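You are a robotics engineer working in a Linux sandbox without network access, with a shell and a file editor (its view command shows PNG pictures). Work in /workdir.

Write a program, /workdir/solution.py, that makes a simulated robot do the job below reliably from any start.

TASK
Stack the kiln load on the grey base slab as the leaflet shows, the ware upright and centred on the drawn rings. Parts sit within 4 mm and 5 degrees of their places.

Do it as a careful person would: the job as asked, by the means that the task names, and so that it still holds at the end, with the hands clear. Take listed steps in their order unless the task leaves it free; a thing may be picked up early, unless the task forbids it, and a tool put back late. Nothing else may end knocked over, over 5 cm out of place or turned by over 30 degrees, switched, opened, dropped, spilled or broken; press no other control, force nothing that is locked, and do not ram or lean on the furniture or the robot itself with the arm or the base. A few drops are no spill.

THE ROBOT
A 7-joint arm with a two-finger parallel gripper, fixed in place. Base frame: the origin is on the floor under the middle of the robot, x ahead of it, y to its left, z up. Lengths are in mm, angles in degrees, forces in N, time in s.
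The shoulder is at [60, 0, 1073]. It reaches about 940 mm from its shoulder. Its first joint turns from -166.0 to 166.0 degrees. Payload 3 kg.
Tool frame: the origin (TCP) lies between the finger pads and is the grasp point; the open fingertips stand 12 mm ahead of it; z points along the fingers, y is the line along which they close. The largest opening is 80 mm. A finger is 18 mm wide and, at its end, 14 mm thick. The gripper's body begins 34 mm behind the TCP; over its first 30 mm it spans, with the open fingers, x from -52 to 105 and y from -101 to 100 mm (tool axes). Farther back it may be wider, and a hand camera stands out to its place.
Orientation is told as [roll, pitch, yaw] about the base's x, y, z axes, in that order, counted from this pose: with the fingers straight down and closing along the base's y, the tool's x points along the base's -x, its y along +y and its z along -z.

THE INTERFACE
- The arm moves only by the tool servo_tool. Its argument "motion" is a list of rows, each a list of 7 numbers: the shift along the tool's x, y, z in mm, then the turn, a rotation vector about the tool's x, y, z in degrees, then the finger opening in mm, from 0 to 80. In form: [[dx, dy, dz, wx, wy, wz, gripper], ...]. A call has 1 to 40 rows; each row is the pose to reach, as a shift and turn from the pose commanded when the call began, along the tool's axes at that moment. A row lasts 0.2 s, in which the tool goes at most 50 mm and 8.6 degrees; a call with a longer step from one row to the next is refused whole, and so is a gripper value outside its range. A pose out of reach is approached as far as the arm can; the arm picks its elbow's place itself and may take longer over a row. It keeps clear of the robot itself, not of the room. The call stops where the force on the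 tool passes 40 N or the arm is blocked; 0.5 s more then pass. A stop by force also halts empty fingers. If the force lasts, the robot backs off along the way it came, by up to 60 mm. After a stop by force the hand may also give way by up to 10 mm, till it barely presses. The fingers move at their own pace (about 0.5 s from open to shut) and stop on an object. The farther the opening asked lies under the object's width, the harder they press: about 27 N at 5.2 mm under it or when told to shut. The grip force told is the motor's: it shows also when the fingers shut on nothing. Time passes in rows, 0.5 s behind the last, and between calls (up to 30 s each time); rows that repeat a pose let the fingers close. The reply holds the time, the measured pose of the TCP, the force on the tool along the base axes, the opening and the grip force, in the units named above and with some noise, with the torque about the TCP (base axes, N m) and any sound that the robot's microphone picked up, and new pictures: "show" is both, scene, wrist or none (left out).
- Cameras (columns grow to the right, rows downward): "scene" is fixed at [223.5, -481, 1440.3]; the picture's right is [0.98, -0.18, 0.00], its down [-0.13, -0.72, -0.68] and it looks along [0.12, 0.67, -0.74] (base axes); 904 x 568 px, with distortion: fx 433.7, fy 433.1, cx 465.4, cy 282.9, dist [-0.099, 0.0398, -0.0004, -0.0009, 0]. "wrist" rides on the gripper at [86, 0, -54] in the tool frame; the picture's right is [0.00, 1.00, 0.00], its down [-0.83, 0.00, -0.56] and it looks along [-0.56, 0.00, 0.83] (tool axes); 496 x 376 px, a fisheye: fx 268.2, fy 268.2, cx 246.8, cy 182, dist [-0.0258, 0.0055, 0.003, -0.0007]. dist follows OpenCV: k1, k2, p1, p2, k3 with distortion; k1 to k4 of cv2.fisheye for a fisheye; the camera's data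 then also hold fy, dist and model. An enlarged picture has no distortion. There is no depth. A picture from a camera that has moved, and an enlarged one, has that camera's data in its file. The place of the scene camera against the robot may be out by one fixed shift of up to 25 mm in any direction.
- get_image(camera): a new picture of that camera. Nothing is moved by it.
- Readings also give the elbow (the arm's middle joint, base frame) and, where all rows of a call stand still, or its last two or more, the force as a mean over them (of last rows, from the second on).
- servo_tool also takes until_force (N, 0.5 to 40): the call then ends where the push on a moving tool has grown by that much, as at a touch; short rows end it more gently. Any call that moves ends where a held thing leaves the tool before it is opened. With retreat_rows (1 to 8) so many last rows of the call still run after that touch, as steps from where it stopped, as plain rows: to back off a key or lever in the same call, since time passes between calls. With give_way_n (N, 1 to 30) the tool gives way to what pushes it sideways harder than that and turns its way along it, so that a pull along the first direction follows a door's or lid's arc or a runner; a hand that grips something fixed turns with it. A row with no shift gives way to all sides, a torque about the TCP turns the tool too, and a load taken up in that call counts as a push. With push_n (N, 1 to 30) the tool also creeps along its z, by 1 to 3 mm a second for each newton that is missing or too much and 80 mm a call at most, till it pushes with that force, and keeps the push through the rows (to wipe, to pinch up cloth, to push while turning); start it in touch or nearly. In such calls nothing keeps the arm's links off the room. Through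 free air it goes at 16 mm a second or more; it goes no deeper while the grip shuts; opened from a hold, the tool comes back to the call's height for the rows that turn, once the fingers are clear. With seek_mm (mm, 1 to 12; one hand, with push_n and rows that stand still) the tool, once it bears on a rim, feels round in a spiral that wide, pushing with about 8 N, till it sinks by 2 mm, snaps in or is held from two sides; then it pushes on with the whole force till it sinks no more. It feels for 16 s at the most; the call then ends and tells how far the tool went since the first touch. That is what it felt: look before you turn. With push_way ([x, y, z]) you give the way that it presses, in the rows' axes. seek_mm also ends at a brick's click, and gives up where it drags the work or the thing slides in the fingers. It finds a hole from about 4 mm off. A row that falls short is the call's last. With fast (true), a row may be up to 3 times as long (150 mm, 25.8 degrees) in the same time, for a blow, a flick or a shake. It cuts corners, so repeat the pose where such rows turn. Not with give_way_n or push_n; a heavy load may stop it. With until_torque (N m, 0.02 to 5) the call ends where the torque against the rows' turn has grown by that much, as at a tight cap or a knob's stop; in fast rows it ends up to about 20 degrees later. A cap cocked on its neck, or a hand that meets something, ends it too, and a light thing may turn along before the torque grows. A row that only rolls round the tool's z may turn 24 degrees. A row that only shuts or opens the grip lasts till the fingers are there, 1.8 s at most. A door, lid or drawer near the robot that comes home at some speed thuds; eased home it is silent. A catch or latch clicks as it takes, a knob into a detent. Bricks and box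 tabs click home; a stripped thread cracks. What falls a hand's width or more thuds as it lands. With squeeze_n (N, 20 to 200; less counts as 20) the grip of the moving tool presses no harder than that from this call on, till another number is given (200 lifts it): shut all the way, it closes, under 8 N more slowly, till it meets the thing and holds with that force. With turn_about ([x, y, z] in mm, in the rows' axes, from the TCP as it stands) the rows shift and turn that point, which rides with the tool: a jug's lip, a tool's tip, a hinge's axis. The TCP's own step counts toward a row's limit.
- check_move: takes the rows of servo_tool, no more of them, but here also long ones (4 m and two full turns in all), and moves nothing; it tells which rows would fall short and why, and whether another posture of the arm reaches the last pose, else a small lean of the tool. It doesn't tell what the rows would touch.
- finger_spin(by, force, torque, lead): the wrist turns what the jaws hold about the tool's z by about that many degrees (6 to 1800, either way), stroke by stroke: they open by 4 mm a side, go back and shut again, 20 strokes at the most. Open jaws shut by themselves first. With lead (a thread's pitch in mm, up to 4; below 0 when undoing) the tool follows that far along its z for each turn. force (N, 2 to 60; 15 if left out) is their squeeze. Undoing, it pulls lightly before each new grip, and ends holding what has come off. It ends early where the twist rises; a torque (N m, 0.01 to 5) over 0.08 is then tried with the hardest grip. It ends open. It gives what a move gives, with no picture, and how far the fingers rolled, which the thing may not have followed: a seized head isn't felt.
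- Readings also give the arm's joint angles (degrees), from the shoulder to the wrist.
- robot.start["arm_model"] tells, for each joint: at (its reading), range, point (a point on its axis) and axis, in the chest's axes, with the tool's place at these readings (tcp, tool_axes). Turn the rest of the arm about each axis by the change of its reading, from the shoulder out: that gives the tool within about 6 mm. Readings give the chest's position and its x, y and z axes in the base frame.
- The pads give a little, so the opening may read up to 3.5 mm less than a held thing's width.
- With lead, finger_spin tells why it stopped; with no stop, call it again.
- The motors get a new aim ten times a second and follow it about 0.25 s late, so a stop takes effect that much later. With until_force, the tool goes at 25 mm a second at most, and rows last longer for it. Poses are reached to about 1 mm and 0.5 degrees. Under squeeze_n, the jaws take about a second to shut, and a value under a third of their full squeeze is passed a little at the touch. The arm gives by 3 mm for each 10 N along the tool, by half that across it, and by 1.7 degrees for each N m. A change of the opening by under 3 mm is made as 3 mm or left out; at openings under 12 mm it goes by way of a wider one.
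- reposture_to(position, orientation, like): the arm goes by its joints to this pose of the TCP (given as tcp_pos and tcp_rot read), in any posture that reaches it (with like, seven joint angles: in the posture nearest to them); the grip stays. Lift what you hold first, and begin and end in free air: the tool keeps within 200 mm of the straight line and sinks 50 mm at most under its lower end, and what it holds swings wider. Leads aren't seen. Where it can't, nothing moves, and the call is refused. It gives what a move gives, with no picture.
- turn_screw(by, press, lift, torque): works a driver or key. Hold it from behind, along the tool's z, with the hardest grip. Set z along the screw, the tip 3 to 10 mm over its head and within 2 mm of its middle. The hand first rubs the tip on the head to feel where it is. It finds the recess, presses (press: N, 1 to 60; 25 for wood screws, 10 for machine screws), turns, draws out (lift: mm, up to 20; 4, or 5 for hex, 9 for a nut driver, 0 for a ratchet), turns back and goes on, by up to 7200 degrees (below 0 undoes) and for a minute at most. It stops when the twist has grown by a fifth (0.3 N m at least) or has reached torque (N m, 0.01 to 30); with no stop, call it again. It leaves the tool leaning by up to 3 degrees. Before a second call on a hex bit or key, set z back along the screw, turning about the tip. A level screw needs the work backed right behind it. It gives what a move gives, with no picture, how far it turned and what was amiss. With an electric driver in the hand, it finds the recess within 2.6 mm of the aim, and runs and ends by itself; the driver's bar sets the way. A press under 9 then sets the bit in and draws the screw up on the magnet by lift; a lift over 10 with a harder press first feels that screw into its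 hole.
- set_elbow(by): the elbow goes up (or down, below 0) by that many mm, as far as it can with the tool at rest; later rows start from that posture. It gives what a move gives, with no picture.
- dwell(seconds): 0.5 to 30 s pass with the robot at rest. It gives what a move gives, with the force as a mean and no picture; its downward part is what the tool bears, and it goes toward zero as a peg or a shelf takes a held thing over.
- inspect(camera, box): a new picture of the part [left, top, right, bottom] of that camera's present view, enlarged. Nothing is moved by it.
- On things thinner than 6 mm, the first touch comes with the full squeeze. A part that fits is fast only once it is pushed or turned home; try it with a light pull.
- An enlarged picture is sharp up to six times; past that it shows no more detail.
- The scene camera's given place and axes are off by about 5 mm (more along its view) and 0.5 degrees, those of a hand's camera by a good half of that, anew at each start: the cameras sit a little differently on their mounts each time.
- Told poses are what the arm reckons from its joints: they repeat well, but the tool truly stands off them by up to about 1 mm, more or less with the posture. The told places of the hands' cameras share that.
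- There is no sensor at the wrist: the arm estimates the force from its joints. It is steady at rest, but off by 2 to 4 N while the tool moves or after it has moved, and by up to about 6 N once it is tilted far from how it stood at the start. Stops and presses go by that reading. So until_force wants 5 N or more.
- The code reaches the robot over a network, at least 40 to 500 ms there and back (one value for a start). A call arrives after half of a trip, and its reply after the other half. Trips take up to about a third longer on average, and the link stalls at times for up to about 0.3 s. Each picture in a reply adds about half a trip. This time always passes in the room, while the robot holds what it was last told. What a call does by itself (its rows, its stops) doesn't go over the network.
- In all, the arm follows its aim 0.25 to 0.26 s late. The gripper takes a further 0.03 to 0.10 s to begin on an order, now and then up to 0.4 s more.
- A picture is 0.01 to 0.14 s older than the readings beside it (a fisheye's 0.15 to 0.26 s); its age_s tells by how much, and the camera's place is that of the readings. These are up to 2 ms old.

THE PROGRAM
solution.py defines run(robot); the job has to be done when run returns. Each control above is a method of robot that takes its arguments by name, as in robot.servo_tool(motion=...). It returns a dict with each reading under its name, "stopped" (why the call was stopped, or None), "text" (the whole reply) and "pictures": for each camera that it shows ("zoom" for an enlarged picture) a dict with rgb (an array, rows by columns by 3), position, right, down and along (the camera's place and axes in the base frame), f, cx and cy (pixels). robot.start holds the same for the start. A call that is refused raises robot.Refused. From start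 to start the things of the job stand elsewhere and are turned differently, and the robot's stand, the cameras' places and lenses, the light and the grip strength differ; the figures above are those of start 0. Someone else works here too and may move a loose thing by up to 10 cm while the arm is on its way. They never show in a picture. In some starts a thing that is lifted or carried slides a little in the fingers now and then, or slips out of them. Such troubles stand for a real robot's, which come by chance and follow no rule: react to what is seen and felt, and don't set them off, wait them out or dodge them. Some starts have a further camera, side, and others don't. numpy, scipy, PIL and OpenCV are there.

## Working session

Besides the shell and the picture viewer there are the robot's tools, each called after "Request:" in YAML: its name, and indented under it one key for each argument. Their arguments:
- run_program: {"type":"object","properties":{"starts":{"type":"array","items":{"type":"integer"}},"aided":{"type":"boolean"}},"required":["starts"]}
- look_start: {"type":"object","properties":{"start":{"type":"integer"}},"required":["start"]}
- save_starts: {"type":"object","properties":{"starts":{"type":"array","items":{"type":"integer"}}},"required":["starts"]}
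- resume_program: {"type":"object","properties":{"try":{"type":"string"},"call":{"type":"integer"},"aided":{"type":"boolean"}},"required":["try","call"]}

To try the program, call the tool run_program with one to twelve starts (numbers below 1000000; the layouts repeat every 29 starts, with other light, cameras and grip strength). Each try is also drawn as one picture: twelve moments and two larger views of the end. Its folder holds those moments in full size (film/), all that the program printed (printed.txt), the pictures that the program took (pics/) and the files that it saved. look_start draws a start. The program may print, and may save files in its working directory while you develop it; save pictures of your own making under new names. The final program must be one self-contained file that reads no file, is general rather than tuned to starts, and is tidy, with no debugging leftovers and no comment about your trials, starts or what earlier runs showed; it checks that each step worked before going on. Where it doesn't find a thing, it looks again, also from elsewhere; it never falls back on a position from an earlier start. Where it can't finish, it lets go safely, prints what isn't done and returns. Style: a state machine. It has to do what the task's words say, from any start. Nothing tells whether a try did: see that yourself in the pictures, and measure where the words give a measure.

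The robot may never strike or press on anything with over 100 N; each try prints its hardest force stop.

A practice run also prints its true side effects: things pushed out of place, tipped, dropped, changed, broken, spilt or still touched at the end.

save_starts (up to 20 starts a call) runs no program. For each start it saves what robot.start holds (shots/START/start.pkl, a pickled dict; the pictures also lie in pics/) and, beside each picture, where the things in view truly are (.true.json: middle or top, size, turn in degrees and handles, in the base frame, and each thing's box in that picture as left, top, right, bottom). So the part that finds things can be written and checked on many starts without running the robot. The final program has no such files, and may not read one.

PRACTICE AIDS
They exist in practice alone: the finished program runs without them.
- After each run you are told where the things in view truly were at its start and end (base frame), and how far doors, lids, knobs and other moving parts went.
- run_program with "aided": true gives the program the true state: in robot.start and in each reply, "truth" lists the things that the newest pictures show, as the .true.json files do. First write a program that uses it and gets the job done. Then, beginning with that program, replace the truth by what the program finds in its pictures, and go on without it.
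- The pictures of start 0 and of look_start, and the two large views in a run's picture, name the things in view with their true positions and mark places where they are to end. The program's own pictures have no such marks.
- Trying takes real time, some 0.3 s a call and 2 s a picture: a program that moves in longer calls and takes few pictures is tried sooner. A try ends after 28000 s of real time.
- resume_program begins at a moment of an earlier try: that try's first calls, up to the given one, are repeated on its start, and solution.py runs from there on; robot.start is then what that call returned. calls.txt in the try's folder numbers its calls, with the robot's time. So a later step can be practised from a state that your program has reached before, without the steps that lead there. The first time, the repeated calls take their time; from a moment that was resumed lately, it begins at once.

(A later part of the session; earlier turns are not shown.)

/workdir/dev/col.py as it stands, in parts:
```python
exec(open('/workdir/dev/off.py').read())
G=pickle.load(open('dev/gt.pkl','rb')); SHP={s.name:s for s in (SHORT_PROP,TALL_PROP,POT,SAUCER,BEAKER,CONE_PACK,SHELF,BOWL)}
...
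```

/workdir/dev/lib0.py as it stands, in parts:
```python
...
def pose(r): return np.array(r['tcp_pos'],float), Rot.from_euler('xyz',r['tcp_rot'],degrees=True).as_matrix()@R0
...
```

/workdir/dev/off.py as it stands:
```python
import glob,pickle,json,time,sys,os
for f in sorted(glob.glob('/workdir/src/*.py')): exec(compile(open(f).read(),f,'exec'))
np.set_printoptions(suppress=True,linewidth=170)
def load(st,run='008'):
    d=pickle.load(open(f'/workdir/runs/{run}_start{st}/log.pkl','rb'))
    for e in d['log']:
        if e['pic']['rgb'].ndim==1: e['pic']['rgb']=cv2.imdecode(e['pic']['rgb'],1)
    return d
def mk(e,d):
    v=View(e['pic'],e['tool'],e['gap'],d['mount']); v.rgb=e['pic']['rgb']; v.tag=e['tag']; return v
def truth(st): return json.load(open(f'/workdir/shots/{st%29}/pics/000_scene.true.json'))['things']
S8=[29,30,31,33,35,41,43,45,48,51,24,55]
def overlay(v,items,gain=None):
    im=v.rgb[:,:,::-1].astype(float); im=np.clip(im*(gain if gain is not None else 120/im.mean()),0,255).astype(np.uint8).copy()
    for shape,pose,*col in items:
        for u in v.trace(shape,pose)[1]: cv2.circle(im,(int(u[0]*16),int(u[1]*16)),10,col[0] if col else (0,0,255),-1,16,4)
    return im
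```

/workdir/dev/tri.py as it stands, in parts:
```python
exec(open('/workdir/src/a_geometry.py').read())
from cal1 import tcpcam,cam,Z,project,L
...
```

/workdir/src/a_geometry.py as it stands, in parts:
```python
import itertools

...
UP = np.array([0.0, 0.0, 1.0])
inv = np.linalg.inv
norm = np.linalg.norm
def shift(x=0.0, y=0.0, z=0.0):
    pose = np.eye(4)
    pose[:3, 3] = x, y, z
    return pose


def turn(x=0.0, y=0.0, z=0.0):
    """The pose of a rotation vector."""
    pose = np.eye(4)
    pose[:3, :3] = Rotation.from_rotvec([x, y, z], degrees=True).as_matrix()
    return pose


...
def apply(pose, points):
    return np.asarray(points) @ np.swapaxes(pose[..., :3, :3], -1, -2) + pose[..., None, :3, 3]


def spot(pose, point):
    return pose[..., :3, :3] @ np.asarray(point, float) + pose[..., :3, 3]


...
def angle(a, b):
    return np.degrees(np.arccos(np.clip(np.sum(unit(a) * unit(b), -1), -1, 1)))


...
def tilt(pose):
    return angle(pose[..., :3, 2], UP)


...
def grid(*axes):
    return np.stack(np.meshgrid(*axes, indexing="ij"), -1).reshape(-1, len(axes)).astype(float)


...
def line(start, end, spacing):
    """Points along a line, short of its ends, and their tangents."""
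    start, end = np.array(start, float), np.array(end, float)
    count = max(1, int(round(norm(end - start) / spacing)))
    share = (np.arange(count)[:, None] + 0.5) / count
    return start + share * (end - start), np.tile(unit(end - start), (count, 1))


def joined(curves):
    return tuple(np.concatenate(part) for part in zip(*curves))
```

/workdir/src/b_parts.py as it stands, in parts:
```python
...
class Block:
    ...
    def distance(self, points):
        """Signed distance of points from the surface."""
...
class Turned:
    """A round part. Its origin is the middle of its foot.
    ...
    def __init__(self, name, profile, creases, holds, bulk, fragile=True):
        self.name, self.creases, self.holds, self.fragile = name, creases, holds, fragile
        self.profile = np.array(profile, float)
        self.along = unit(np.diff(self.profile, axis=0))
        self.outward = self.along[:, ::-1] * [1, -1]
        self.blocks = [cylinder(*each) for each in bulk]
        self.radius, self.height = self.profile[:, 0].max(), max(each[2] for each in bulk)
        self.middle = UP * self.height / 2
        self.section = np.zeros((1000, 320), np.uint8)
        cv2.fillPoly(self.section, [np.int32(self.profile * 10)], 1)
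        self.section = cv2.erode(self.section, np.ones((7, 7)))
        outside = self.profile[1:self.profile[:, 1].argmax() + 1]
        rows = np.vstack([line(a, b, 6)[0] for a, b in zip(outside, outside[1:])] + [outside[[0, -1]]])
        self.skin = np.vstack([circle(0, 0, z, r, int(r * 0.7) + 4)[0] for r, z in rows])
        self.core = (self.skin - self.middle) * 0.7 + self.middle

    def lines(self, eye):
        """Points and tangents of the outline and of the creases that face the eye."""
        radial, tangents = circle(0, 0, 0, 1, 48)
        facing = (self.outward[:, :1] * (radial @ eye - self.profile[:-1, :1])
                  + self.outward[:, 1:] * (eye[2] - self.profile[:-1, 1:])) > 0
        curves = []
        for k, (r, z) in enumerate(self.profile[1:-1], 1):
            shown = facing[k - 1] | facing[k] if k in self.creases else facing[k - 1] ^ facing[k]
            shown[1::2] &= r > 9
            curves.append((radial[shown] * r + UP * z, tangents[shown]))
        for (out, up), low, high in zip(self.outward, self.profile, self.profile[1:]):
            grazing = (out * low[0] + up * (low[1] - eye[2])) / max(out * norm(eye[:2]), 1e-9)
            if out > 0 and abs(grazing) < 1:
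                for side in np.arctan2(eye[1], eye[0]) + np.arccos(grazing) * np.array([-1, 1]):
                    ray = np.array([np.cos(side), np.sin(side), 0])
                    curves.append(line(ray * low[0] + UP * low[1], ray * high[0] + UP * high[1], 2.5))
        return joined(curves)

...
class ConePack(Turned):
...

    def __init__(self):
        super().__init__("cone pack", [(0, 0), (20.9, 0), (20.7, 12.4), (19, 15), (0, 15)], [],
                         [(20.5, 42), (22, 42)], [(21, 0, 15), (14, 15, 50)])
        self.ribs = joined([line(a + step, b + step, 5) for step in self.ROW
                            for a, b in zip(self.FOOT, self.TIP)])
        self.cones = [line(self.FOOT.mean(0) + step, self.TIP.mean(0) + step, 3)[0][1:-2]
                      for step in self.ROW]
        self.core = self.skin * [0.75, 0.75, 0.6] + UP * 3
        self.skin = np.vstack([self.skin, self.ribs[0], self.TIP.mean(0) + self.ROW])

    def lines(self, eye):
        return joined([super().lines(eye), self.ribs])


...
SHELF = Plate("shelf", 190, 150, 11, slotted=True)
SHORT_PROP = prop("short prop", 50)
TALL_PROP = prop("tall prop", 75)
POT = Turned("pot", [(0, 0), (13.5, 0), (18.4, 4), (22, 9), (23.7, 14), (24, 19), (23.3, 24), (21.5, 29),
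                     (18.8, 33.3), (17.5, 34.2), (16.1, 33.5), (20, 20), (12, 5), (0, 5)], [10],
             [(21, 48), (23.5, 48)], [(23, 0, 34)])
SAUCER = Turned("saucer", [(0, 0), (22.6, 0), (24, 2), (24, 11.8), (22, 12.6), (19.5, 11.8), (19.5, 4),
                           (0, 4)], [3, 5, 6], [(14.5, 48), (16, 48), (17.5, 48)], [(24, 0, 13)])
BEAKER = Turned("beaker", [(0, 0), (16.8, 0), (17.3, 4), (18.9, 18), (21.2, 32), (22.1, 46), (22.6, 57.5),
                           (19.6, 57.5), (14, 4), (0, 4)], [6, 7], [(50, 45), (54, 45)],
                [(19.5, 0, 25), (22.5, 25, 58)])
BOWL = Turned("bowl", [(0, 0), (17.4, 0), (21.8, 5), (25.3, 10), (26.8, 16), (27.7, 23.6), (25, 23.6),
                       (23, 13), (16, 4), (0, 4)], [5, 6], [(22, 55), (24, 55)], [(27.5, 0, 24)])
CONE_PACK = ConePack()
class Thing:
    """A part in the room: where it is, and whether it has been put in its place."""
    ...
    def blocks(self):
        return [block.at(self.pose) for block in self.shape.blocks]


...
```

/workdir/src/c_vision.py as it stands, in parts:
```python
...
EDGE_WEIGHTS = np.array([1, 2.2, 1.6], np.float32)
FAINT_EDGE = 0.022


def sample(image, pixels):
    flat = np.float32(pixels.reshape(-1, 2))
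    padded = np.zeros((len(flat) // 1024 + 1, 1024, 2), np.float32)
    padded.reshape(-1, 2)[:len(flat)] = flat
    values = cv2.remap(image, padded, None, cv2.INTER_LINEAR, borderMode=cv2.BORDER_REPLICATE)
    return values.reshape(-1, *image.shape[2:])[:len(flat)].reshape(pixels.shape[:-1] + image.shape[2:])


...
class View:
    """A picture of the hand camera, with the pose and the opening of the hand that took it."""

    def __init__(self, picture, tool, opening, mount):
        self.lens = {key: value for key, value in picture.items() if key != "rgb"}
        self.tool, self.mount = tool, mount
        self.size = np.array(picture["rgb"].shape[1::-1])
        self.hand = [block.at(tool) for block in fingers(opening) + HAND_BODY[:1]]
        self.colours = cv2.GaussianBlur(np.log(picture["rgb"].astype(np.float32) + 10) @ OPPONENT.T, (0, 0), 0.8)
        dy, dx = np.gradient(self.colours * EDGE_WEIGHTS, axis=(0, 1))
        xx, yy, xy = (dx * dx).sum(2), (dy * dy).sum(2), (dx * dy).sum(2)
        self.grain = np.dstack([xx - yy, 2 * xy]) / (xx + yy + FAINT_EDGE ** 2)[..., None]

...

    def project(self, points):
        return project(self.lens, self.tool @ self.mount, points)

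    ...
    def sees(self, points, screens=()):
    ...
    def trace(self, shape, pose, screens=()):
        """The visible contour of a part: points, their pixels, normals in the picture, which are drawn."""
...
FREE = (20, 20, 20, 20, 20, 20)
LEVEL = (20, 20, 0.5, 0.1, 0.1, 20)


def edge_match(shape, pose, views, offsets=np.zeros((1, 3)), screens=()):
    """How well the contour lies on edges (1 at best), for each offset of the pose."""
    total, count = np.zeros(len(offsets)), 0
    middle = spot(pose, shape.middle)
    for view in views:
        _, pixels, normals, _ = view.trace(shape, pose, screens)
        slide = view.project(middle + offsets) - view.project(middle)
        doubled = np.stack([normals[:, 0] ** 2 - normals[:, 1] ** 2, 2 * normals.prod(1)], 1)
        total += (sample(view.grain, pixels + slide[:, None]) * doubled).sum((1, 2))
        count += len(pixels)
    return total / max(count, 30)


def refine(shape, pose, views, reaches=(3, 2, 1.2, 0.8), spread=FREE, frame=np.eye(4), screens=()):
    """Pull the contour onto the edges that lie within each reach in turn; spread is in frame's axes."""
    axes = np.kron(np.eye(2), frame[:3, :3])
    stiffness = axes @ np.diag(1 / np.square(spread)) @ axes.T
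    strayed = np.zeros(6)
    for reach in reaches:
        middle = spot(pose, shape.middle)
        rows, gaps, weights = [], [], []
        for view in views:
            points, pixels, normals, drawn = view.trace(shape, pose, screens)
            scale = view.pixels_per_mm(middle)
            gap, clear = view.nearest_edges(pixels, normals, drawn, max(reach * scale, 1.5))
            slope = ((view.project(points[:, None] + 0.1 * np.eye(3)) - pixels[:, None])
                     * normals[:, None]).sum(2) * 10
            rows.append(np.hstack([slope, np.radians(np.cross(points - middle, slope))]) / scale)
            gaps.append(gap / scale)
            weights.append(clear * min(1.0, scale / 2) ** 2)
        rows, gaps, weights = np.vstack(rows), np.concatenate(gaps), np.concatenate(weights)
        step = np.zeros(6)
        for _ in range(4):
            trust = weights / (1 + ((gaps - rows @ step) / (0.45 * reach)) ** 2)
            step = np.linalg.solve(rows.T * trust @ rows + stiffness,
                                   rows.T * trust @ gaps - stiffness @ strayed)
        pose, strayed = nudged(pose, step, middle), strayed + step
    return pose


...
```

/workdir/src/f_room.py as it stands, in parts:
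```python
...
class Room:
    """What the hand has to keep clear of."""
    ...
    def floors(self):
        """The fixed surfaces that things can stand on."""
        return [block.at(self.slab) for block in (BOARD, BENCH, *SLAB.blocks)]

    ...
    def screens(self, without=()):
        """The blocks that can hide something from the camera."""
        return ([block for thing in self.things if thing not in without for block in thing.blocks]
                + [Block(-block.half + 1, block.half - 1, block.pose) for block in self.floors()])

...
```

View /workdir/dev/a.png

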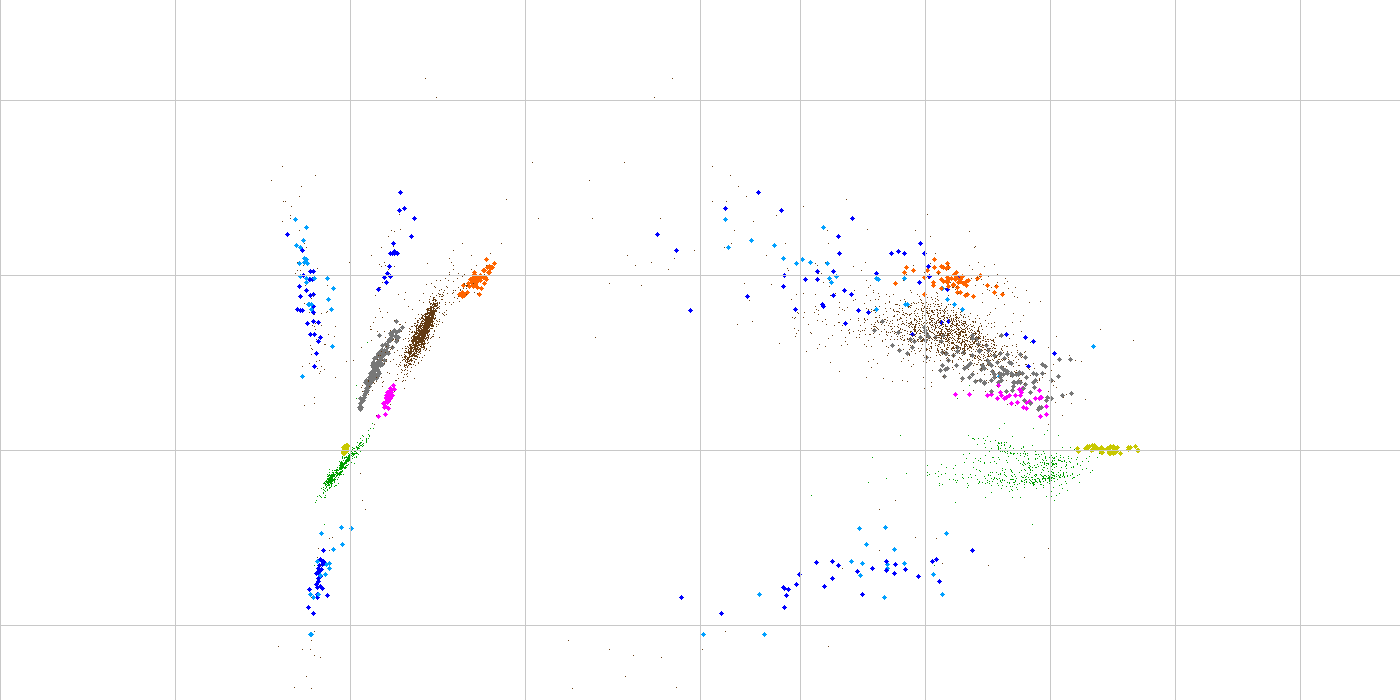

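```bash
cd /workdir && sed -n 1,60p dev/lib0.py | head -80; python3 - <<'EOF'
import pickle
L=pickle.load(open('/workdir/dev/log23.pkl','rb'))
print(type(L),len(L))
for i,e in enumerate(L): print(i,{k:(v if isinstance(v,(str,int,float)) else type(v).__name__) for k,v in e.items()})
EOF
```

```text
import numpy as np, pickle, cv2
from scipy.spatial.transform import Rotation as Rot
R0=np.diag([-1.,1,-1])
def pose(r): return np.array(r['tcp_pos'],float), Rot.from_euler('xyz',r['tcp_rot'],degrees=True).as_matrix()@R0
def Rz(a): return Rot.from_euler('z',a,degrees=True).as_matrix()
def Ry(a): return Rot.from_euler('y',a,degrees=True).as_matrix()
def Rx(a): return Rot.from_euler('x',a,degrees=True).as_matrix()
def project(c,P):
    P=np.atleast_2d(P)-np.array(c['position']); x=P@np.array(c['right']);y=P@np.array(c['down']);z=P@np.array(c['along'])
    m=c.get('model'); fy=c.get('fy',c['f'])
    if m=='fisheye':
        r=np.hypot(x,y)+1e-9; t=np.arctan2(r,z); k=c['dist']; td=t*(1+k[0]*t**2+k[1]*t**4+k[2]*t**6+k[3]*t**8); a=x/r*td;b=y/r*td
    else:
        a=x/z;b=y/z
        if m=='radial':
            k1,k2,p1,p2,k3=c['dist']; r2=a*a+b*b; s=1+k1*r2+k2*r2**2+k3*r2**3
            a,b=a*s+2*p1*a*b+p2*(r2+2*a*a), b*s+p1*(r2+2*b*b)+2*p2*a*b
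    return np.stack([a*c['f']+c['cx'],b*fy+c['cy']],-1)
class Arm:
    verbose=False
    def __init__(s,robot):
        s.robot=robot; s.r=robot.start; s.p,s.R=pose(s.r); s.g=80; s.log=[]
    def move(s,p,R,g=None,step=40,rstep=7,hold=1,**kw):
        if g is not None: s.g=g
        d=s.R.T@(np.array(p)-s.p); w=Rot.from_matrix(s.R.T@R).as_rotvec(degrees=True)
        n=int(max(1,np.ceil(np.linalg.norm(d)/step),np.ceil(np.linalg.norm(w)/rstep)))
        rows=[[*map(float,d*k/n),*map(float,w*k/n),float(s.g)] for k in range(1,n+1)]
        rows+=[rows[-1]]*hold
        s.r=s.robot.servo_tool(motion=rows,**kw)
        pm,Rm=pose(s.r)
        e=pm-p; er=Rot.from_matrix(Rm@R.T).as_rotvec(degrees=True)
        if s.verbose: print('t',s.r['t'],'to',np.round(p),'err',e.round(1),er.round(2),'q',s.r['joint angles'],'F',s.r['wrist_force'],s.r['stopped'])
        if s.r['stopped'] or np.linalg.norm(e)>3: s.p,s.R=pm,Rm; print('SHORT',np.round(p),e.round(1),s.r['stopped'],s.r['text'][290:500])
        else: s.p,s.R=np.array(p,float),R
        return s.r
    def keep(s,r,tag):
        for k,c in r['pictures'].items():
            s.log.append(dict(tag=tag,cam=k,pic=c,pose=pose(s.r),q=s.r['joint angles'],truth=r.get('truth')))
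    def save(s): pickle.dump(s.log,open('log.pkl','wb'))
CAM=np.array([86,0,-54.]); AL=np.array([-.5628,0,.8266])
def view(a,T,yaw,lean,d,size,tag,off=0,full=False):
    R=Rz(yaw)@Ry(lean)@R0
    p=np.array(T)-R@(CAM+Ry(off)@AL*d)
    if min(a.p[2],p[2])<880 and np.linalg.norm(p[:2]-a.p[:2])>20 or 1:
        if a.p[2]<900: a.move([*a.p[:2],900],a.R,hold=0)
        a.move([*p[:2],max(p[2],900)],R)
    if p[2]<900: a.move(p,R)
    c=dict(a.robot.start['pictures']['wrist']); pm,Rm=pose(a.r)
    c.update(position=pm+Rm@CAM,right=Rm[:,1],down=Rm@[-.8266,0,-.5628],along=Rm@AL)
    uv=project(c,np.array(T,float))[0]; h=size/2/d*268
    if full: a.keep(a.robot.get_image(camera='wrist'),tag)
    a.keep(a.robot.inspect(camera='wrist',box=[float(uv[0]-h),float(uv[1]-h),float(uv[0]+h),float(uv[1]+h)]),tag)
DOWN=np.array([0,0,-1.])
def split(p,R):
    z=R[:,2]; ax=np.cross(DOWN,z); s=np.linalg.norm(ax)
    sw=ax/s*np.arctan2(s,z@DOWN) if s>1e-9 else np.zeros(3)
    T=Rot.from_rotvec(sw).as_matrix().T@R@R0
    tw=np.degrees(np.arctan2(T[1,0],T[0,0])); az=np.degrees(np.arctan2(p[1],p[0]-60))
    return sw,(tw-az+135)%360-135+az
def goto(a,p,R):
<class 'list'> 48
0 {'tag': 'slab', 'cam': 'wrist', 'pic': 'dict', 'pose': 'tuple', 'q': 'list', 'truth': 'NoneType'}
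1 {'tag': 'slab', 'cam': 'zoom', 'pic': 'dict', 'pose': 'tuple', 'q': 'list', 'truth': 'NoneType'}
2 {'tag': 'slab', 'cam': 'wrist', 'pic': 'dict', 'pose': 'tuple', 'q': 'list', 'truth': 'NoneType'}
3 {'tag': 'slab', 'cam': 'zoom', 'pic': 'dict', 'pose': 'tuple', 'q': 'list', 'truth': 'NoneType'}
4 {'tag': 'slab', 'cam': 'wrist', 'pic': 'dict', 'pose': 'tuple', 'q': 'list', 'truth': 'NoneType'}
5 {'tag': 'slab', 'cam': 'zoom', 'pic': 'dict', 'pose': 'tuple', 'q': 'list', 'truth': 'NoneType'}
6 {'tag': 'slab', 'cam': 'wrist', 'pic': 'dict', 'pose': 'tuple', 'q': 'list', 'truth': 'NoneType'}
7 {'tag': 'slab', 'cam': 'zoom', 'pic': 'dict', 'pose': 'tuple', 'q': 'list', 'truth': 'NoneType'}
8 {'tag': 'slab', 'cam': 'wrist', 'pic': 'dict', 'pose': 'tuple', 'q': 'list', 'truth': 'NoneType'}
9 {'tag': 'slab', 'cam': 'zoom', 'pic': 'dict', 'pose': 'tuple', 'q': 'list', 'truth': 'NoneType'}
10 {'tag': 'slab', 'cam': 'wrist', 'pic': 'dict', 'pose': 'tuple', 'q': 'list', 'truth': 'NoneType'}
11 {'tag': 'slab', 'cam': 'zoom', 'pic': 'dict', 'pose': 'tuple', 'q': 'list', 'truth': 'NoneType'}
12 {'tag': 'slab', 'cam': 'wrist', 'pic': 'dict', 'pose': 'tuple', 'q': 'list', 'truth': 'NoneType'}
13 {'tag': 'slab', 'cam': 'zoom', 'pic': 'dict', 'pose': 'tuple', 'q': 'list', 'truth': 'NoneType'}
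14 {'tag': 'slab', 'cam': 'wrist', 'pic': 'dict', 'pose': 'tuple', 'q': 'list', 'truth': 'NoneType'}
15 {'tag': 'slab', 'cam': 'zoom', 'pic': 'dict', 'pose': 'tuple', 'q': 'list', 'truth': 'NoneType'}
16 {'tag': 'shelf', 'cam': 'zoom', 'pic': 'dict', 'pose': 'tuple', 'q': 'list', 'truth': 'NoneType'}
17 {'tag': 'shelf', 'cam': 'zoom', 'pic': 'dict', 'pose': 'tuple', 'q': 'list', 'truth': 'NoneType'}
18 {'tag': 'shelf', 'cam': 'zoom', 'pic': 'dict', 'pose': 'tuple', 'q': 'list', 'truth': 'NoneType'}
19 {'tag': 'shelf', 'cam': 'zoom', 'pic': 'dict', 'pose': 'tuple', 'q': 'list', 'truth': 'NoneType'}
20 {'tag': 'tall', 'cam': 'zoom', 'pic': 'dict', 'pose': 'tuple', 'q': 'list', 'truth': 'NoneType'}
21 {'tag': 'tall', 'cam': 'zoom', 'pic': 'dict', 'pose': 'tuple', 'q': 'list', 'truth': 'NoneType'}
22 {'tag': 'tall', 'cam': 'zoom', 'pic': 'dict', 'pose': 'tuple', 'q': 'list', 'truth': 'NoneType'}
23 {'tag': 'tall', 'cam': 'zoom', 'pic': 'dict', 'pose': 'tuple', 'q': 'list', 'truth': 'NoneType'}
24 {'tag': 'cone', 'cam': 'zoom', 'pic': 'dict', 'pose': 'tuple', 'q': 'list', 'truth': 'NoneType'}
25 {'tag': 'cone', 'cam': 'zoom', 'pic': 'dict', 'pose': 'tuple', 'q': 'list', 'truth': 'NoneType'}
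26 {'tag': 'cone', 'cam': 'zoom', 'pic': 'dict', 'pose': 'tuple', 'q': 'list', 'truth': 'NoneType'}
27 {'tag': 'cone', 'cam': 'zoom', 'pic': 'dict', 'pose': 'tuple', 'q': 'list', 'truth': 'NoneType'}
28 {'tag': 'saucer', 'cam': 'zoom', 'pic': 'dict', 'pose': 'tuple', 'q': 'list', 'truth': 'NoneType'}
29 {'tag': 'saucer', 'cam': 'zoom', 'pic': 'dict', 'pose': 'tuple', 'q': 'list', 'truth': 'NoneType'}
30 {'tag': 'saucer', 'cam': 'zoom', 'pic': 'dict', 'pose': 'tuple', 'q': 'list', 'truth': 'NoneType'}
31 {'tag': 'saucer', 'cam': 'zoom', 'pic': 'dict', 'pose': 'tuple', 'q': 'list', 'truth': 'NoneType'}
32 {'tag': 'short', 'cam': 'zoom', 'pic': 'dict', 'pose': 'tuple', 'q': 'list', 'truth': 'NoneType'}
33 {'tag': 'short', 'cam': 'zoom', 'pic': 'dict', 'pose': 'tuple', 'q': 'list', 'truth': 'NoneType'}
34 {'tag': 'short', 'cam': 'zoom', 'pic': 'dict', 'pose': 'tuple', 'q': 'list', 'truth': 'NoneType'}
35 {'tag': 'short', 'cam': 'zoom', 'pic': 'dict', 'pose': 'tuple', 'q': 'list', 'truth': 'NoneType'}
36 {'tag': 'pot', 'cam': 'zoom', 'pic': 'dict', 'pose': 'tuple', 'q': 'list', 'truth': 'NoneType'}
37 {'tag': 'pot', 'cam': 'zoom', 'pic': 'dict', 'pose': 'tuple', 'q': 'list', 'truth': 'NoneType'}
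38 {'tag': 'pot', 'cam': 'zoom', 'pic': 'dict', 'pose': 'tuple', 'q': 'list', 'truth': 'NoneType'}
39 {'tag': 'pot', 'cam': 'zoom', 'pic': 'dict', 'pose': 'tuple', 'q': 'list', 'truth': 'NoneType'}
40 {'tag': 'bowl', 'cam': 'zoom', 'pic': 'dict', 'pose': 'tuple', 'q': 'list', 'truth': 'NoneType'}
41 {'tag': 'bowl', 'cam': 'zoom', 'pic': 'dict', 'pose': 'tuple', 'q': 'list', 'truth': 'NoneType'}
42 {'tag': 'bowl', 'cam': 'zoom', 'pic': 'dict', 'pose': 'tuple', 'q': 'list', 'truth': 'NoneType'}
43 {'tag': 'bowl', 'cam': 'zoom', 'pic': 'dict', 'pose': 'tuple', 'q': 'list', 'truth': 'NoneType'}
44 {'tag': 'beaker', 'cam': 'zoom', 'pic': 'dict', 'pose': 'tuple', 'q': 'list', 'truth': 'NoneType'}
45 {'tag': 'beaker', 'cam': 'zoom', 'pic': 'dict', 'pose': 'tuple', 'q': 'list', 'truth': 'NoneType'}
46 {'tag': 'beaker', 'cam': 'zoom', 'pic': 'dict', 'pose': 'tuple', 'q': 'list', 'truth': 'NoneType'}
47 {'tag': 'beaker', 'cam': 'zoom', 'pic': 'dict', 'pose': 'tuple', 'q': 'list', 'truth': 'NoneType'}
```

```bash
cd /workdir && python3 - <<'EOF'
import re
s=open('src/c_vision.py').read()
s=s.replace('''FAINT_EDGE = 0.022
''','''FAINT_EDGE = 0.022
# Redness and yellowness of each surface against the grey of the slab, in light and in shade.
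PAINTS = {"blue": ((-0.04, -0.22), (-0.12, -0.6)), "green": ((-0.07, 0.2), (-0.18, 0.75)),
          "yellow": ((0.05, 0.38), (0.2, 0.9)), "terracotta": ((0.3, 0.4), (0.52, 0.65)),
          "buff": ((0.02, 0.11), (0.16, 0.42)), "clay": ((0.09, 0.11), (0.14, 0.2)),
          "wood": ((0.16, 0.24), (0.28, 0.52)), "grey": ((-0.1, -0.14), (0.03, 0.03))}
''')
s=s.replace('''    def __init__(self, picture, tool, opening, mount):
''','''    def __init__(self, picture, tool, opening, mount, grey):
''').replace("self.tool, self.mount = tool, mount","self.tool, self.mount, self.grey = tool, mount, grey")
s=s.replace('''    def project(self, points):
        return project(self.lens''','''    @functools.cached_property
    def paints(self):
        """For each paint, a picture of how likely it is that a pixel shows it."""
        tint, likeness = self.colours[..., 1:] - self.grey, {}
        for paint, ends in PAINTS.items():
            lit, shaded = np.float32(ends)
            share = np.clip((tint - lit) @ (shaded - lit) / np.square(shaded - lit).sum(), 0, 1)
            likeness[paint] = 1 / (np.square(tint - lit - share[..., None] * (shaded - lit)).sum(2) + 0.03 ** 2)
        best = np.max(list(likeness.values()), 0)
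        return {paint: like / best for paint, like in likeness.items()}

    def project(self, points):
        return project(self.lens''')
old=s[s.index('def edge_match'):s.index('def refine')]
s=s.replace(old,'''def edge_match(shape, pose, views, screens=(), offsets=NO_OFFSET):
    """How well the contour lies on edges (1 at best), for each offset of the pose."""
    total, count = np.zeros(len(offsets)), 0
    for view in views:
        points, _, normals, _ = view.trace(shape, pose, screens)
        doubled = np.stack([normals[:, 0] ** 2 - normals[:, 1] ** 2, 2 * normals.prod(1)], 1)
        total += (sample(view.grain, view.project(points + offsets[:, None])) * doubled).sum((1, 2))
        count += len(points)
    return total / max(count, 30)


def paint_match(shape, paint, pose, views, screens=(), offsets=NO_OFFSET):
    """How much of the part shows its paint (1 at best), for each offset of the pose."""
    total, count, core = np.zeros(len(offsets)), 0, apply(pose, shape.core)
    for view in views:
        points = core[view.sees(core, screens)]
        total += sample(view.paints[paint], view.project(points + offsets[:, None])).sum(1)
        count += len(points)
    return total / max(count, len(core) / 4)


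''')
s=s.replace('''LEVEL = (20, 20, 0.5, 0.1, 0.1, 20)
''','''LEVEL = (20, 20, 0.5, 0.1, 0.1, 20)
NO_OFFSET = np.zeros((1, 3))
''')
open('src/c_vision.py','w').write(s)
s=open('src/a_geometry.py').read()
s=s.replace('import itertools','import functools\nimport itertools')
open('src/a_geometry.py','w').write(s)
s=open('dev/off.py').read()
s=s.replace("""def mk(e,d):
    v=View(e['pic'],e['tool'],e['gap'],d['mount'])""","""def grey_of(d):
    if 'grey' not in d:
        pts=apply(d['slab'],grid(np.arange(-90,91,15),np.arange(-70,71,14),[0]))
        vs=[View(e['pic'],e['tool'],e['gap'],d['mount'],0) for e in d['log'] if e['tag']=='cal']
        d['grey']=np.median(np.vstack([sample(v.colours,v.project(pts[v.sees(pts)])) for v in vs]),0)[1:]
    return d['grey']
def mk(e,d):
    v=View(e['pic'],e['tool'],e['gap'],d['mount'],grey_of(d))""")
open('dev/off.py','w').write(s)
EOF
cat > dev/pm.py <<'EOF'
exec(open('/workdir/dev/off.py').read())
COL={'blue':(255,80,0),'green':(0,200,0),'yellow':(0,255,255),'terracotta':(0,80,255),'buff':(255,255,255),'clay':(255,0,255),'wood':(0,0,0),'grey':(60,60,60)}
rows=[]
for st in map(int,sys.argv[1:]):
    d=load(st); views=[mk(e,d) for e in d['log'] if e['tag']=='survey' and e['pic'].get('model')!='fisheye']
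    row=[]
    for v in views[1:4:2]:
        lab=np.argmax([v.paints[k] for k in COL],0); row+=[overlay(v,[]),np.uint8(list(COL.values()))[lab]]
    rows.append(np.hstack(row))
cv2.imwrite('dev/a.jpg',np.vstack(rows))
EOF
python3 dev/pm.py 24 48 55
```

```text
(no output)
```

View /workdir/dev/a.jpg

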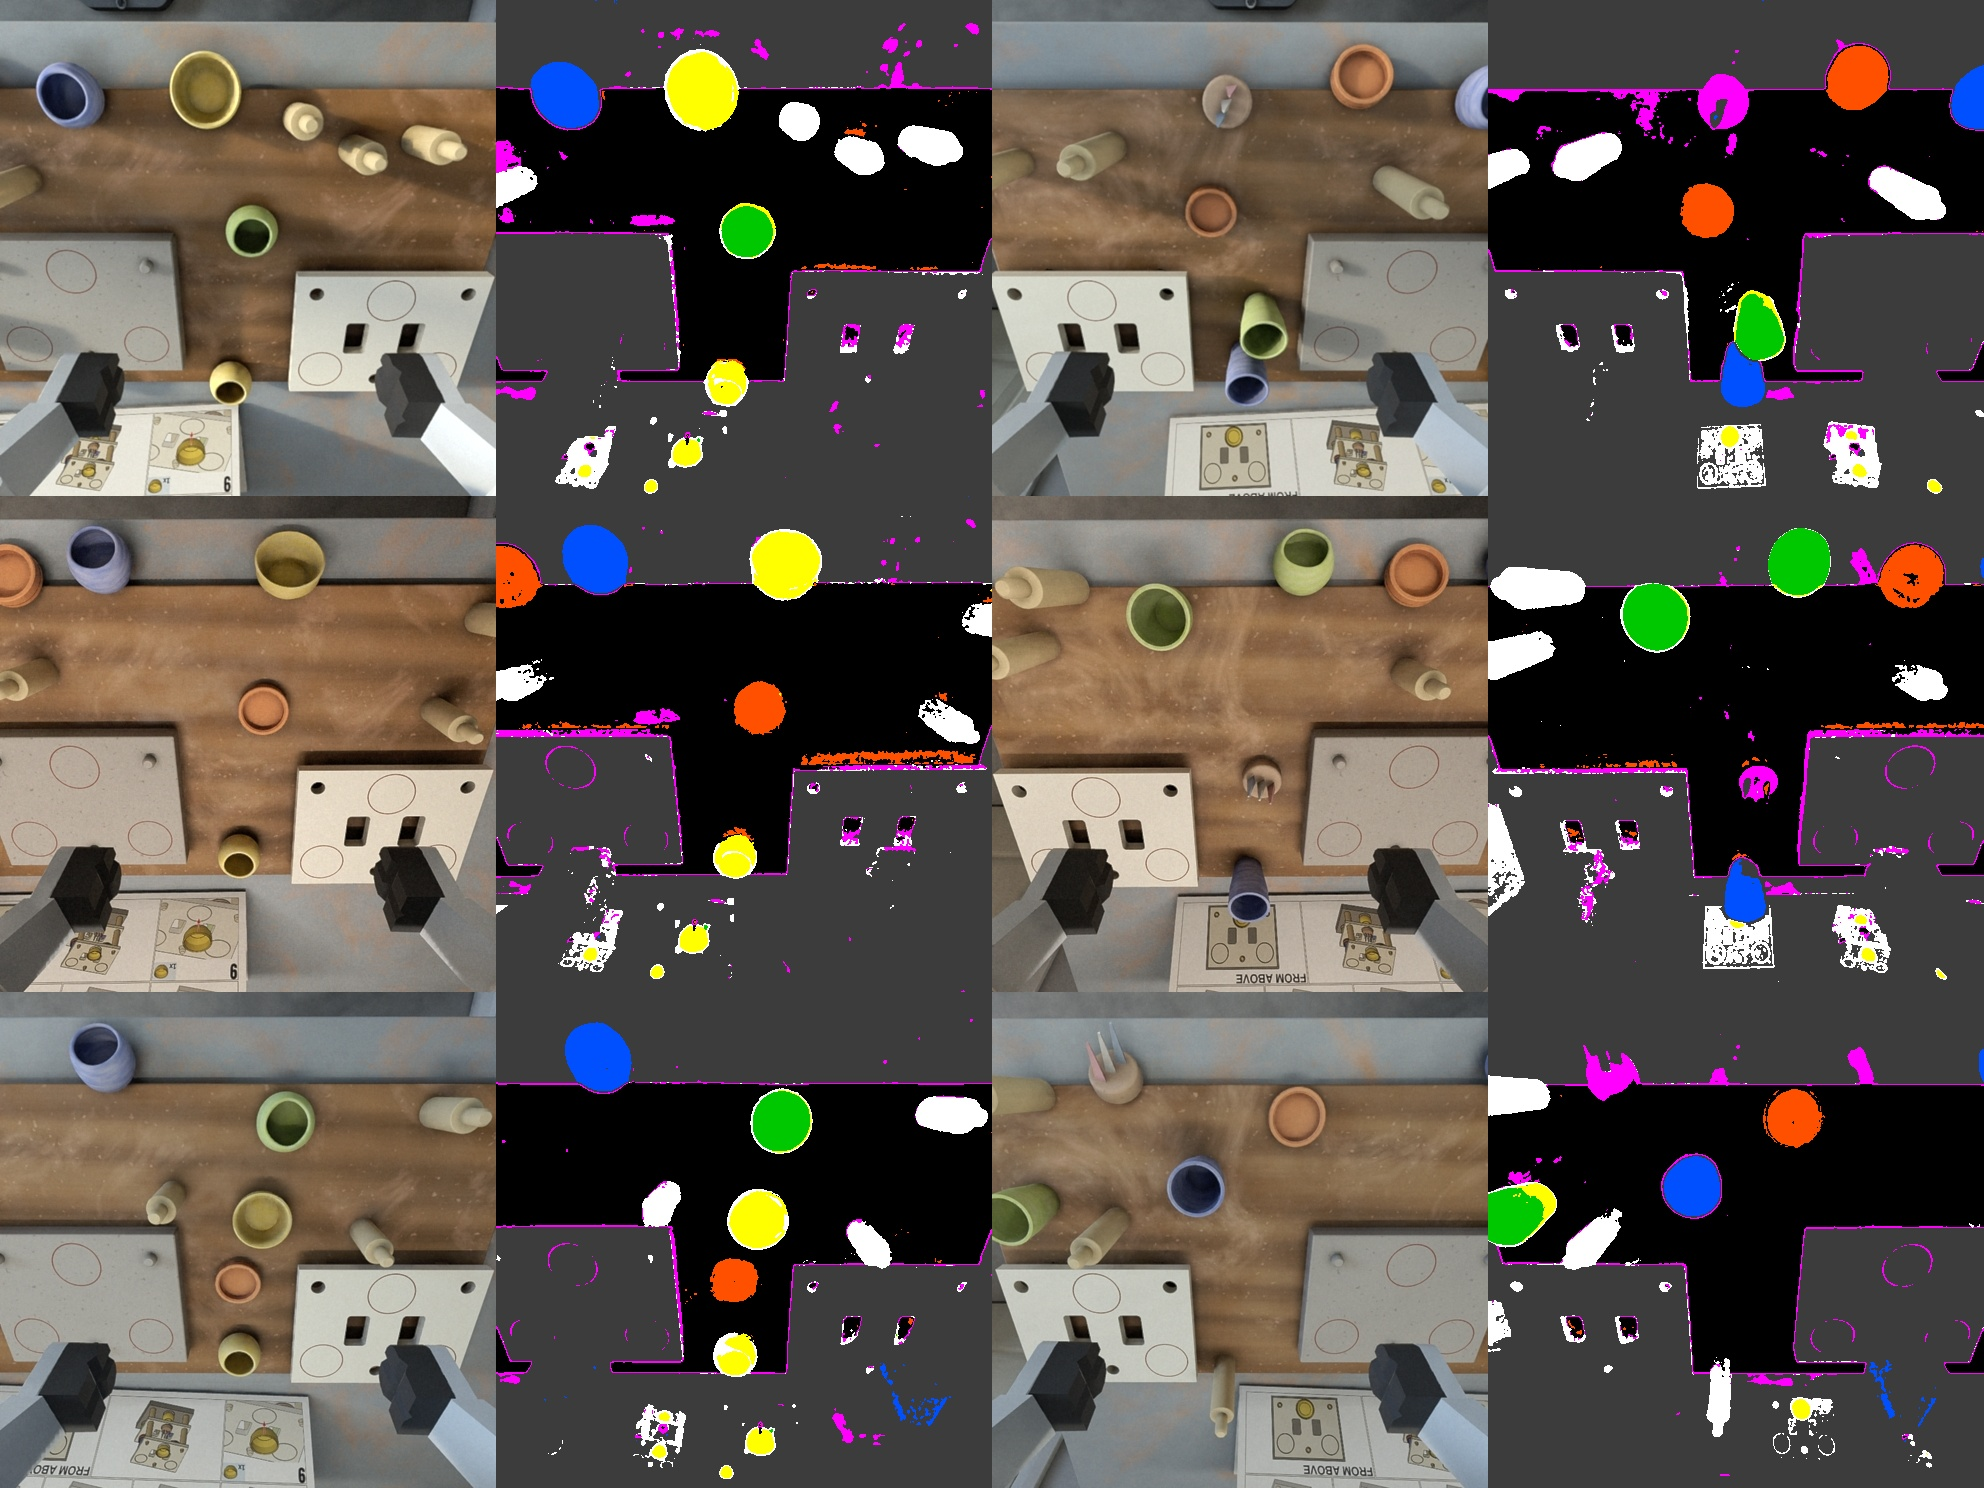

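```bash
cd /workdir && python3 - <<'EOF'
s=open('src/b_parts.py').read()
s=s.replace('''        self.core = (self.skin - self.middle) * 0.7 + self.middle

''','''        self.core = ((self.skin - self.middle) * 0.75 + self.middle)[::3]
        self.plain = self

''',1)
old=s[s.index('    def __init__(self):\n        super().__init__("cone pack"'):s.index('    def lines(self, eye):\n        return joined([super()')]
s=s.replace(old,'''    def __init__(self):
        super().__init__("cone pack", [(0, 0), (20.9, 0), (20.7, 12.4), (19, 15), (0, 15)], [],
                         [(20.5, 42), (22, 42)], [(21, 0, 15), (14, 15, 50)])
        self.ribs = joined([line(a + step, b + step, 5) for step in self.ROW
                            for a, b in zip(self.FOOT, self.TIP)])
        self.cones = np.array([line(self.FOOT.mean(0) + step, self.TIP.mean(0) + step, 3)[0][1:-2]
                               for step in self.ROW])
        self.core = self.skin[::2] * [0.8, 0.8, 0.6] + UP * 3
        self.skin = np.vstack([self.skin, self.ribs[0], self.TIP.mean(0) + self.ROW])
        self.plain = Turned(self.name, self.profile, [], [], [(21, 0, 50)])

''')
open('src/b_parts.py','w').write(s)
EOF
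cat > src/d_finding.py <<'EOF'


# ---------------------------------------------------------------- finding loose parts

# Upright, leaning over an edge, lying and upside down.
ATTITUDES = [turn(z=toward) @ turn(y=lean) for lean, count in ((0, 1), (20, 8), (40, 8), (90, 24), (180, 1))
             for toward in np.arange(count) * 360 / count]
TILE = 24
CONVINCING = 1.1


def floor_height(floors, points):
    """The height of the highest floor under each point."""
    heights = np.full(points.shape[:-1], min(floor.pose[2, 3] + floor.half[2] for floor in floors))
    for floor in floors:
        over = (np.abs((points[..., :2] - floor.pose[:2, 3]) @ floor.pose[:2, :2]) < floor.half[:2]).all(-1)
        heights[over] = np.maximum(heights[over], floor.pose[2, 3] + floor.half[2])
    return heights


def match(shape, paint, pose, views, screens=()):
    """How well contour and paint agree with the pictures; 2 at best."""
    return edge_match(shape, pose, views, screens)[0] + paint_match(shape, paint, pose, views, screens)[0]


def face_front(pose, views, screens=()):
    """The cone pack's pose, turned about its axis so that the pink and the blue cone lie as pictured."""
    poses = pose @ np.array([turn(z=a) for a in range(0, 360, 6)])
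    scores = np.array([edge_match(CONE_PACK, each, views, screens)[0] for each in poses])
    for view in views:
        if view.sees(apply(pose, CONE_PACK.cones[1]), screens).all():
            pink, blue = (sample(view.colours, view.project(apply(poses, CONE_PACK.cones[k]))).mean(1) for k in (0, 2))
            scores += np.clip(pink[:, 1] - blue[:, 1], -0.3, 0.3) / len(views)
    return poses[scores.argmax()]


def painted_tiles(views, paints, cells, screens):
    """For each paint, the middles of the tiles in which the views agree that it shows."""
    seen = np.array([view.sees(cells, screens) for view in views])
    pixels = [view.project(cells) for view in views]
    for paint in paints:
        shown = np.array([sample(cv2.blur(view.paints[paint], (7, 7)), each) for view, each in zip(views, pixels)])
        hits = cells[(shown * seen).sum(0) > 0.65 * np.maximum(seen.sum(0), 1)]
        yield paint, np.unique(np.round(hits[:, :2] / TILE), axis=0) * TILE


def guesses_in_tile(shape, paint, tile, views, floors):
    """The best resting pose within a tile for each attitude, as (score, pose)."""
    coarse, fine = (grid(steps, steps, [0]) for steps in (np.arange(-10, 11, 4), np.arange(-4, 5, 2)))
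    anchor = UP * min(shape.height / 2, 10)
    for attitude in ATTITUDES:
        pose = shift(*tile) @ attitude @ shift(*-(shape.middle if tilt(attitude) > 60 else anchor))
        hull = apply(pose, shape.skin[::2])
        raised = lambda flat: flat + UP * (floor_height(floors, hull + flat[:, None]) - hull[:, 2]).max(1)[:, None]
        offsets = raised(coarse)
        base = shift(*offsets.mean(0)) @ pose
        painted = paint_match(shape, paint, base, views, (), offsets - offsets.mean(0))
        if painted.max() > 0.7:
            offsets = raised(coarse[painted.argmax()] + fine)
            base, offsets = shift(*offsets.mean(0)) @ pose, offsets - offsets.mean(0)
            scores = (paint_match(shape, paint, base, views, (), offsets)
                      + edge_match(shape.plain, base, views, (), offsets))
            yield scores.max() - tilt(attitude) / 2000, shift(*offsets[scores.argmax()]) @ base


def find_loose(views, wanted, cells, floors, screens):
    """The things of the wanted (shape, paint) kinds that stand near the cells, the surest first."""
    guesses = []
    cells = cells * [1, 1, 0] + UP * (floor_height(floors, cells) + 9)[:, None]
    for paint, tiles in painted_tiles(views, {paint for _, paint in wanted}, cells, screens):
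        for tile in tiles:
            ground = np.array([[*tile, floor_height(floors, tile[None])[0]]])
            watching = [view for view in views if view.sees(ground + UP * [[0], [30]]).any()]
            for shape in {shape for shape, colour in wanted if colour == paint}:
                guesses += [(score, shape, paint, pose)
                            for score, pose in guesses_in_tile(shape, paint, tile, watching, floors) if score > 0.9]
    tried, fits = [], []
    for _, shape, paint, pose in sorted(guesses, key=lambda guess: -guess[0]):
        middle = spot(pose, shape.middle)
        if sum(kind is shape and norm(other - middle) < 30 for kind, other in tried) < 4:
            tried.append((shape, middle))
            pose = refine(shape.plain, pose, views, (5, 3, 2, 1.2), screens=screens)
            if shape.has_front:
                pose = face_front(pose, views, screens)
            pose = refine(shape, pose, views, (2, 1.2, 0.8), screens=screens)
            hull = apply(pose, shape.skin)
            hover = (hull[:, 2] - floor_height(floors, hull)).min()
            fits.append((match(shape, paint, pose, views, screens) - max(abs(hover) - 3, 0) / 30,
                         Thing(shape, paint, pose)))
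    found, wanted = [], list(wanted)
    for score, thing in sorted(fits, key=lambda fit: -fit[0]):
        thing.score = score
        core = apply(thing.pose, thing.shape.core)
        apart = all(block.distance(core).min() > -1 for other in found for block in other.blocks)
        if score > CONVINCING and apart and (thing.shape, thing.colour) in wanted:
            wanted.remove((thing.shape, thing.colour))
            found.append(thing)
    return found
EOF
cat > dev/det.py <<'EOF'
exec(open('/workdir/dev/off.py').read())
G=pickle.load(open('dev/gt.pkl','rb'))
W=[(SHORT_PROP,'buff')]*3+[(TALL_PROP,'buff')]*3+[(POT,c) for c in ('blue','green','yellow')]+[(SAUCER,'terracotta')]*2+[(BEAKER,'blue'),(BEAKER,'green'),(CONE_PACK,'clay'),(BOWL,'yellow')]
for st in map(int,sys.argv[1:]):
    d=load(st); views=[mk(e,d) for e in d['log'] if e['tag']=='survey' and e['pic'].get('model')!='fisheye']
    room=Room(d['slab']); room.things=[Thing(SHELF,'grey',p) for n,p,s in G[st] if n=='shelf']
    t=time.time()
    cells=apply(d['slab'],grid(np.arange(-560,421,6),np.arange(-270,131,6),[0]))
    F=find_loose(views,W*2,cells,room.floors()+[t.blocks[0] for t in room.things],room.screens())
    o=[]
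    for f in F:
        m=[(norm(spot(p,f.shape.middle)-f.middle),angle(p[:3,2],f.pose[:3,2]),angle(p[:3,0],f.pose[:3,0])) for n,p,s in G[st] if n==f.shape.name]
        e=min(m) if m else (99,0,0)
        o.append(f"{f.shape.name[:5]}{f.colour[0]} {f.score:.2f}"+(f" !{e[0]:.0f}/{e[1]:.0f} t{tilt(f.pose):.0f} {spot(inv(d['slab']),f.middle).round()}" if e[0]>2 or e[1]>5 else '')+(f" yaw{e[2]:.0f}" if f.shape is CONE_PACK else ''))
    print(st,len(F),round(time.time()-t,1),'; '.join(o),flush=True)
EOF
export OMP_NUM_THREADS=1 OPENBLAS_NUM_THREADS=1; (python3 dev/det.py 29 30 31 33 35 41 > /tmp/a.txt 2>&1 & python3 dev/det.py 43 45 48 51 24 55 > /tmp/b.txt 2>&1; wait); cat /tmp/a.txt /tmp/b.txt
```

```text
29 18 68.8 potb 1.97; potg 1.96; beakeg 1.95; saucet 1.94 !1/170 t168 [ -31. -121.  -14.]; poty 1.90; beakeb 1.89; saucet 1.89; tall b 1.82; bowly 1.82 !99/0 t28 [ -65. -224.  -16.]; shortb 1.81; tall b 1.77; tall b 1.76; shortb 1.76; shortb 1.72; cone c 1.38 yaw9; cone c 1.33 !742/86 t86 [-555. -174.  -14.] yaw111; tall b 1.16 !627/19 t20 [-435.  -98.   30.]; beakeb 1.13 !47/95 t95 [136. 133.  -7.]
30 15 59.1 potb 1.98 !3/176 t176 [-186. -169.   -3.]; beakeg 1.97; potg 1.96 !3/176 t174 [-285. -200.   -3.]; saucet 1.91 !1/177 t177 [149. -24. -14.]; saucet 1.88 !3/147 t176 [ 110. -215.  -14.]; bowly 1.87 !99/0 t0 [-150.  -19.  -10.]; shortb 1.87; tall b 1.84; beakeb 1.84 !2/4 t4 [161.  68.   9.]; tall b 1.83; tall b 1.83; shortb 1.83; poty 1.83; shortb 1.79; cone c 1.52 yaw0
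31 17 65.4 potb 1.98; potg 1.97; beakeb 1.92; bowly 1.91 !99/0 t1 [-110. -170.  -10.]; beakeg 1.90; saucet 1.90; saucet 1.88; shortb 1.82; tall b 1.82; shortb 1.78; tall b 1.75; tall b 1.75; poty 1.72; shortb 1.70; potb 1.46 !337/38 t40 [173. 123. -11.]; cone c 1.41 yaw0; cone c 1.20 !872/71 t88 [-539.   75.  -14.] yaw44
33 16 46.3 beakeb 1.97; beakeg 1.97; potg 1.95; saucet 1.95 !5/167 t167 [ 114. -205.  -12.]; bowly 1.94 !99/0 t1 [ -86. -149.   -9.]; beakeb 1.92 !516/172 t172 [-364. -226.   10.]; saucet 1.88; tall b 1.84; shortb 1.80; shortb 1.80; poty 1.79; tall b 1.78; tall b 1.76; shortb 1.76; cone c 1.54 yaw0; cone c 1.33 !744/76 t51 [-560. -188.   -2.] yaw37
35 15 38.4 potb 1.97; potg 1.97 !2/172 t172 [-285. -176.   -2.]; beakeg 1.96; poty 1.93; bowly 1.91 !99/0 t1 [-201.  -94.   -9.]; beakeb 1.85; saucet 1.84 !2/10 t19 [ -24. -217.  -16.]; saucet 1.82; tall b 1.81; shortb 1.80; tall b 1.80; tall b 1.76; shortb 1.76; shortb 1.73; cone c 1.41 yaw1
41 16 42.8 potb 1.95; beakeg 1.93; bowly 1.93 !99/0 t1 [-100. -200.   -9.]; saucet 1.91 !1/174 t173 [  -0. -138.  -14.]; saucet 1.91; poty 1.89 !3/173 t173 [-336. -209.   -2.]; beakeb 1.89; shortb 1.81; tall b 1.81; tall b 1.80; beakeg 1.78 !123/168 t168 [ 156. -224.    7.]; shortb 1.77; shortb 1.77; tall b 1.76; cone c 1.24 !761/89 t88 [-546. -207.  -14.] yaw77; cone c 1.11 !753/96 t95 [-531. -248.  -14.] yaw68
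43 15 59.5 potb 1.98 !2/177 t174 [-359.  -93.   -3.]; potg 1.97; beakeg 1.95; saucet 1.93; bowly 1.93 !99/0 t1 [-110. -170.  -10.]; poty 1.92; saucet 1.90 !3/148 t179 [ 251. -216.  -15.]; beakeb 1.89; tall b 1.81; tall b 1.80; shortb 1.78; shortb 1.77; shortb 1.71; cone c 1.54 yaw5; cone c 1.38 !709/53 t53 [-560. -187.   -2.] yaw101
45 17 66.4 potb 1.97; potg 1.95 !3/173 t174 [-200. -192.   -2.]; beakeg 1.95; bowly 1.94 !99/0 t1 [ -82. -131.   -9.]; saucet 1.93; beakeb 1.92; saucet 1.92; shortb 1.88; tall b 1.87; tall b 1.83; tall b 1.79; poty 1.79; shortb 1.77; shortb 1.75; cone c 1.50 yaw0; cone c 1.32 !767/81 t81 [-559. -207.  -12.] yaw135; tall b 1.18 !716/23 t23 [-425. -136.   26.]
48 16 64.8 potg 1.92 !3/148 t175 [ 121. -226.   -9.]; beakeg 1.91; saucet 1.89 !1/176 t176 [-184. -102.  -15.]; shortb 1.84; saucet 1.83; tall b 1.80; potb 1.80 !3/143 t172 [ -53. -228.   -9.]; poty 1.80; tall b 1.79; tall b 1.77; bowly 1.76 !99/0 t37 [-203. -222.  -14.]; shortb 1.73; shortb 1.72; beakeb 1.71; cone c 1.34 !727/85 t84 [-555. -212.  -12.] yaw31; cone c 1.34 yaw1
51 16 49.3 beakeb 1.96; potb 1.94; saucet 1.93 !6/172 t172 [  62. -142.  -10.]; potg 1.92; saucet 1.89; shortb 1.89; beakeg 1.88; bowly 1.81 !99/0 t31 [  24. -223.  -15.]; shortb 1.80; tall b 1.79; poty 1.79; tall b 1.76; shortb 1.74; tall b 1.72; cone c 1.62 yaw0; cone c 1.10 !846/112 t93 [-513. -200.  -13.] yaw94
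24 17 60.3 potg 1.96; potb 1.95; saucet 1.92 !1/178 t178 [ 196. -104.  -15.]; saucet 1.92; bowly 1.92 !99/0 t9 [-138. -206.  -10.]; beakeg 1.90; tall b 1.80; shortb 1.80; tall b 1.79; shortb 1.79; tall b 1.78; shortb 1.77; poty 1.73 !2/67 t68 [-152.   99.   -4.]; beakeb 1.58 !8/14 t14 [163.  77.  13.]; cone c 1.54 yaw0; potb 1.32 !312/37 t38 [160. 122.  -6.]; cone c 1.31 !741/48 t50 [-561. -192.   -3.] yaw26
55 16 46.2 potg 1.97 !3/171 t172 [-200. -180.   -3.]; beakeb 1.96; saucet 1.94 !5/169 t168 [ 123. -184.  -10.]; beakeg 1.92; bowly 1.89 !99/0 t2 [-182.  -94.  -10.]; saucet 1.86; potb 1.83 !3/148 t179 [ -54. -227.  -10.]; shortb 1.83; tall b 1.81; shortb 1.77; poty 1.75; tall b 1.75; shortb 1.73; tall b 1.66; cone c 1.46 yaw0; cone c 1.13 !388/76 t41 [132. 136.  -4.] yaw90
```

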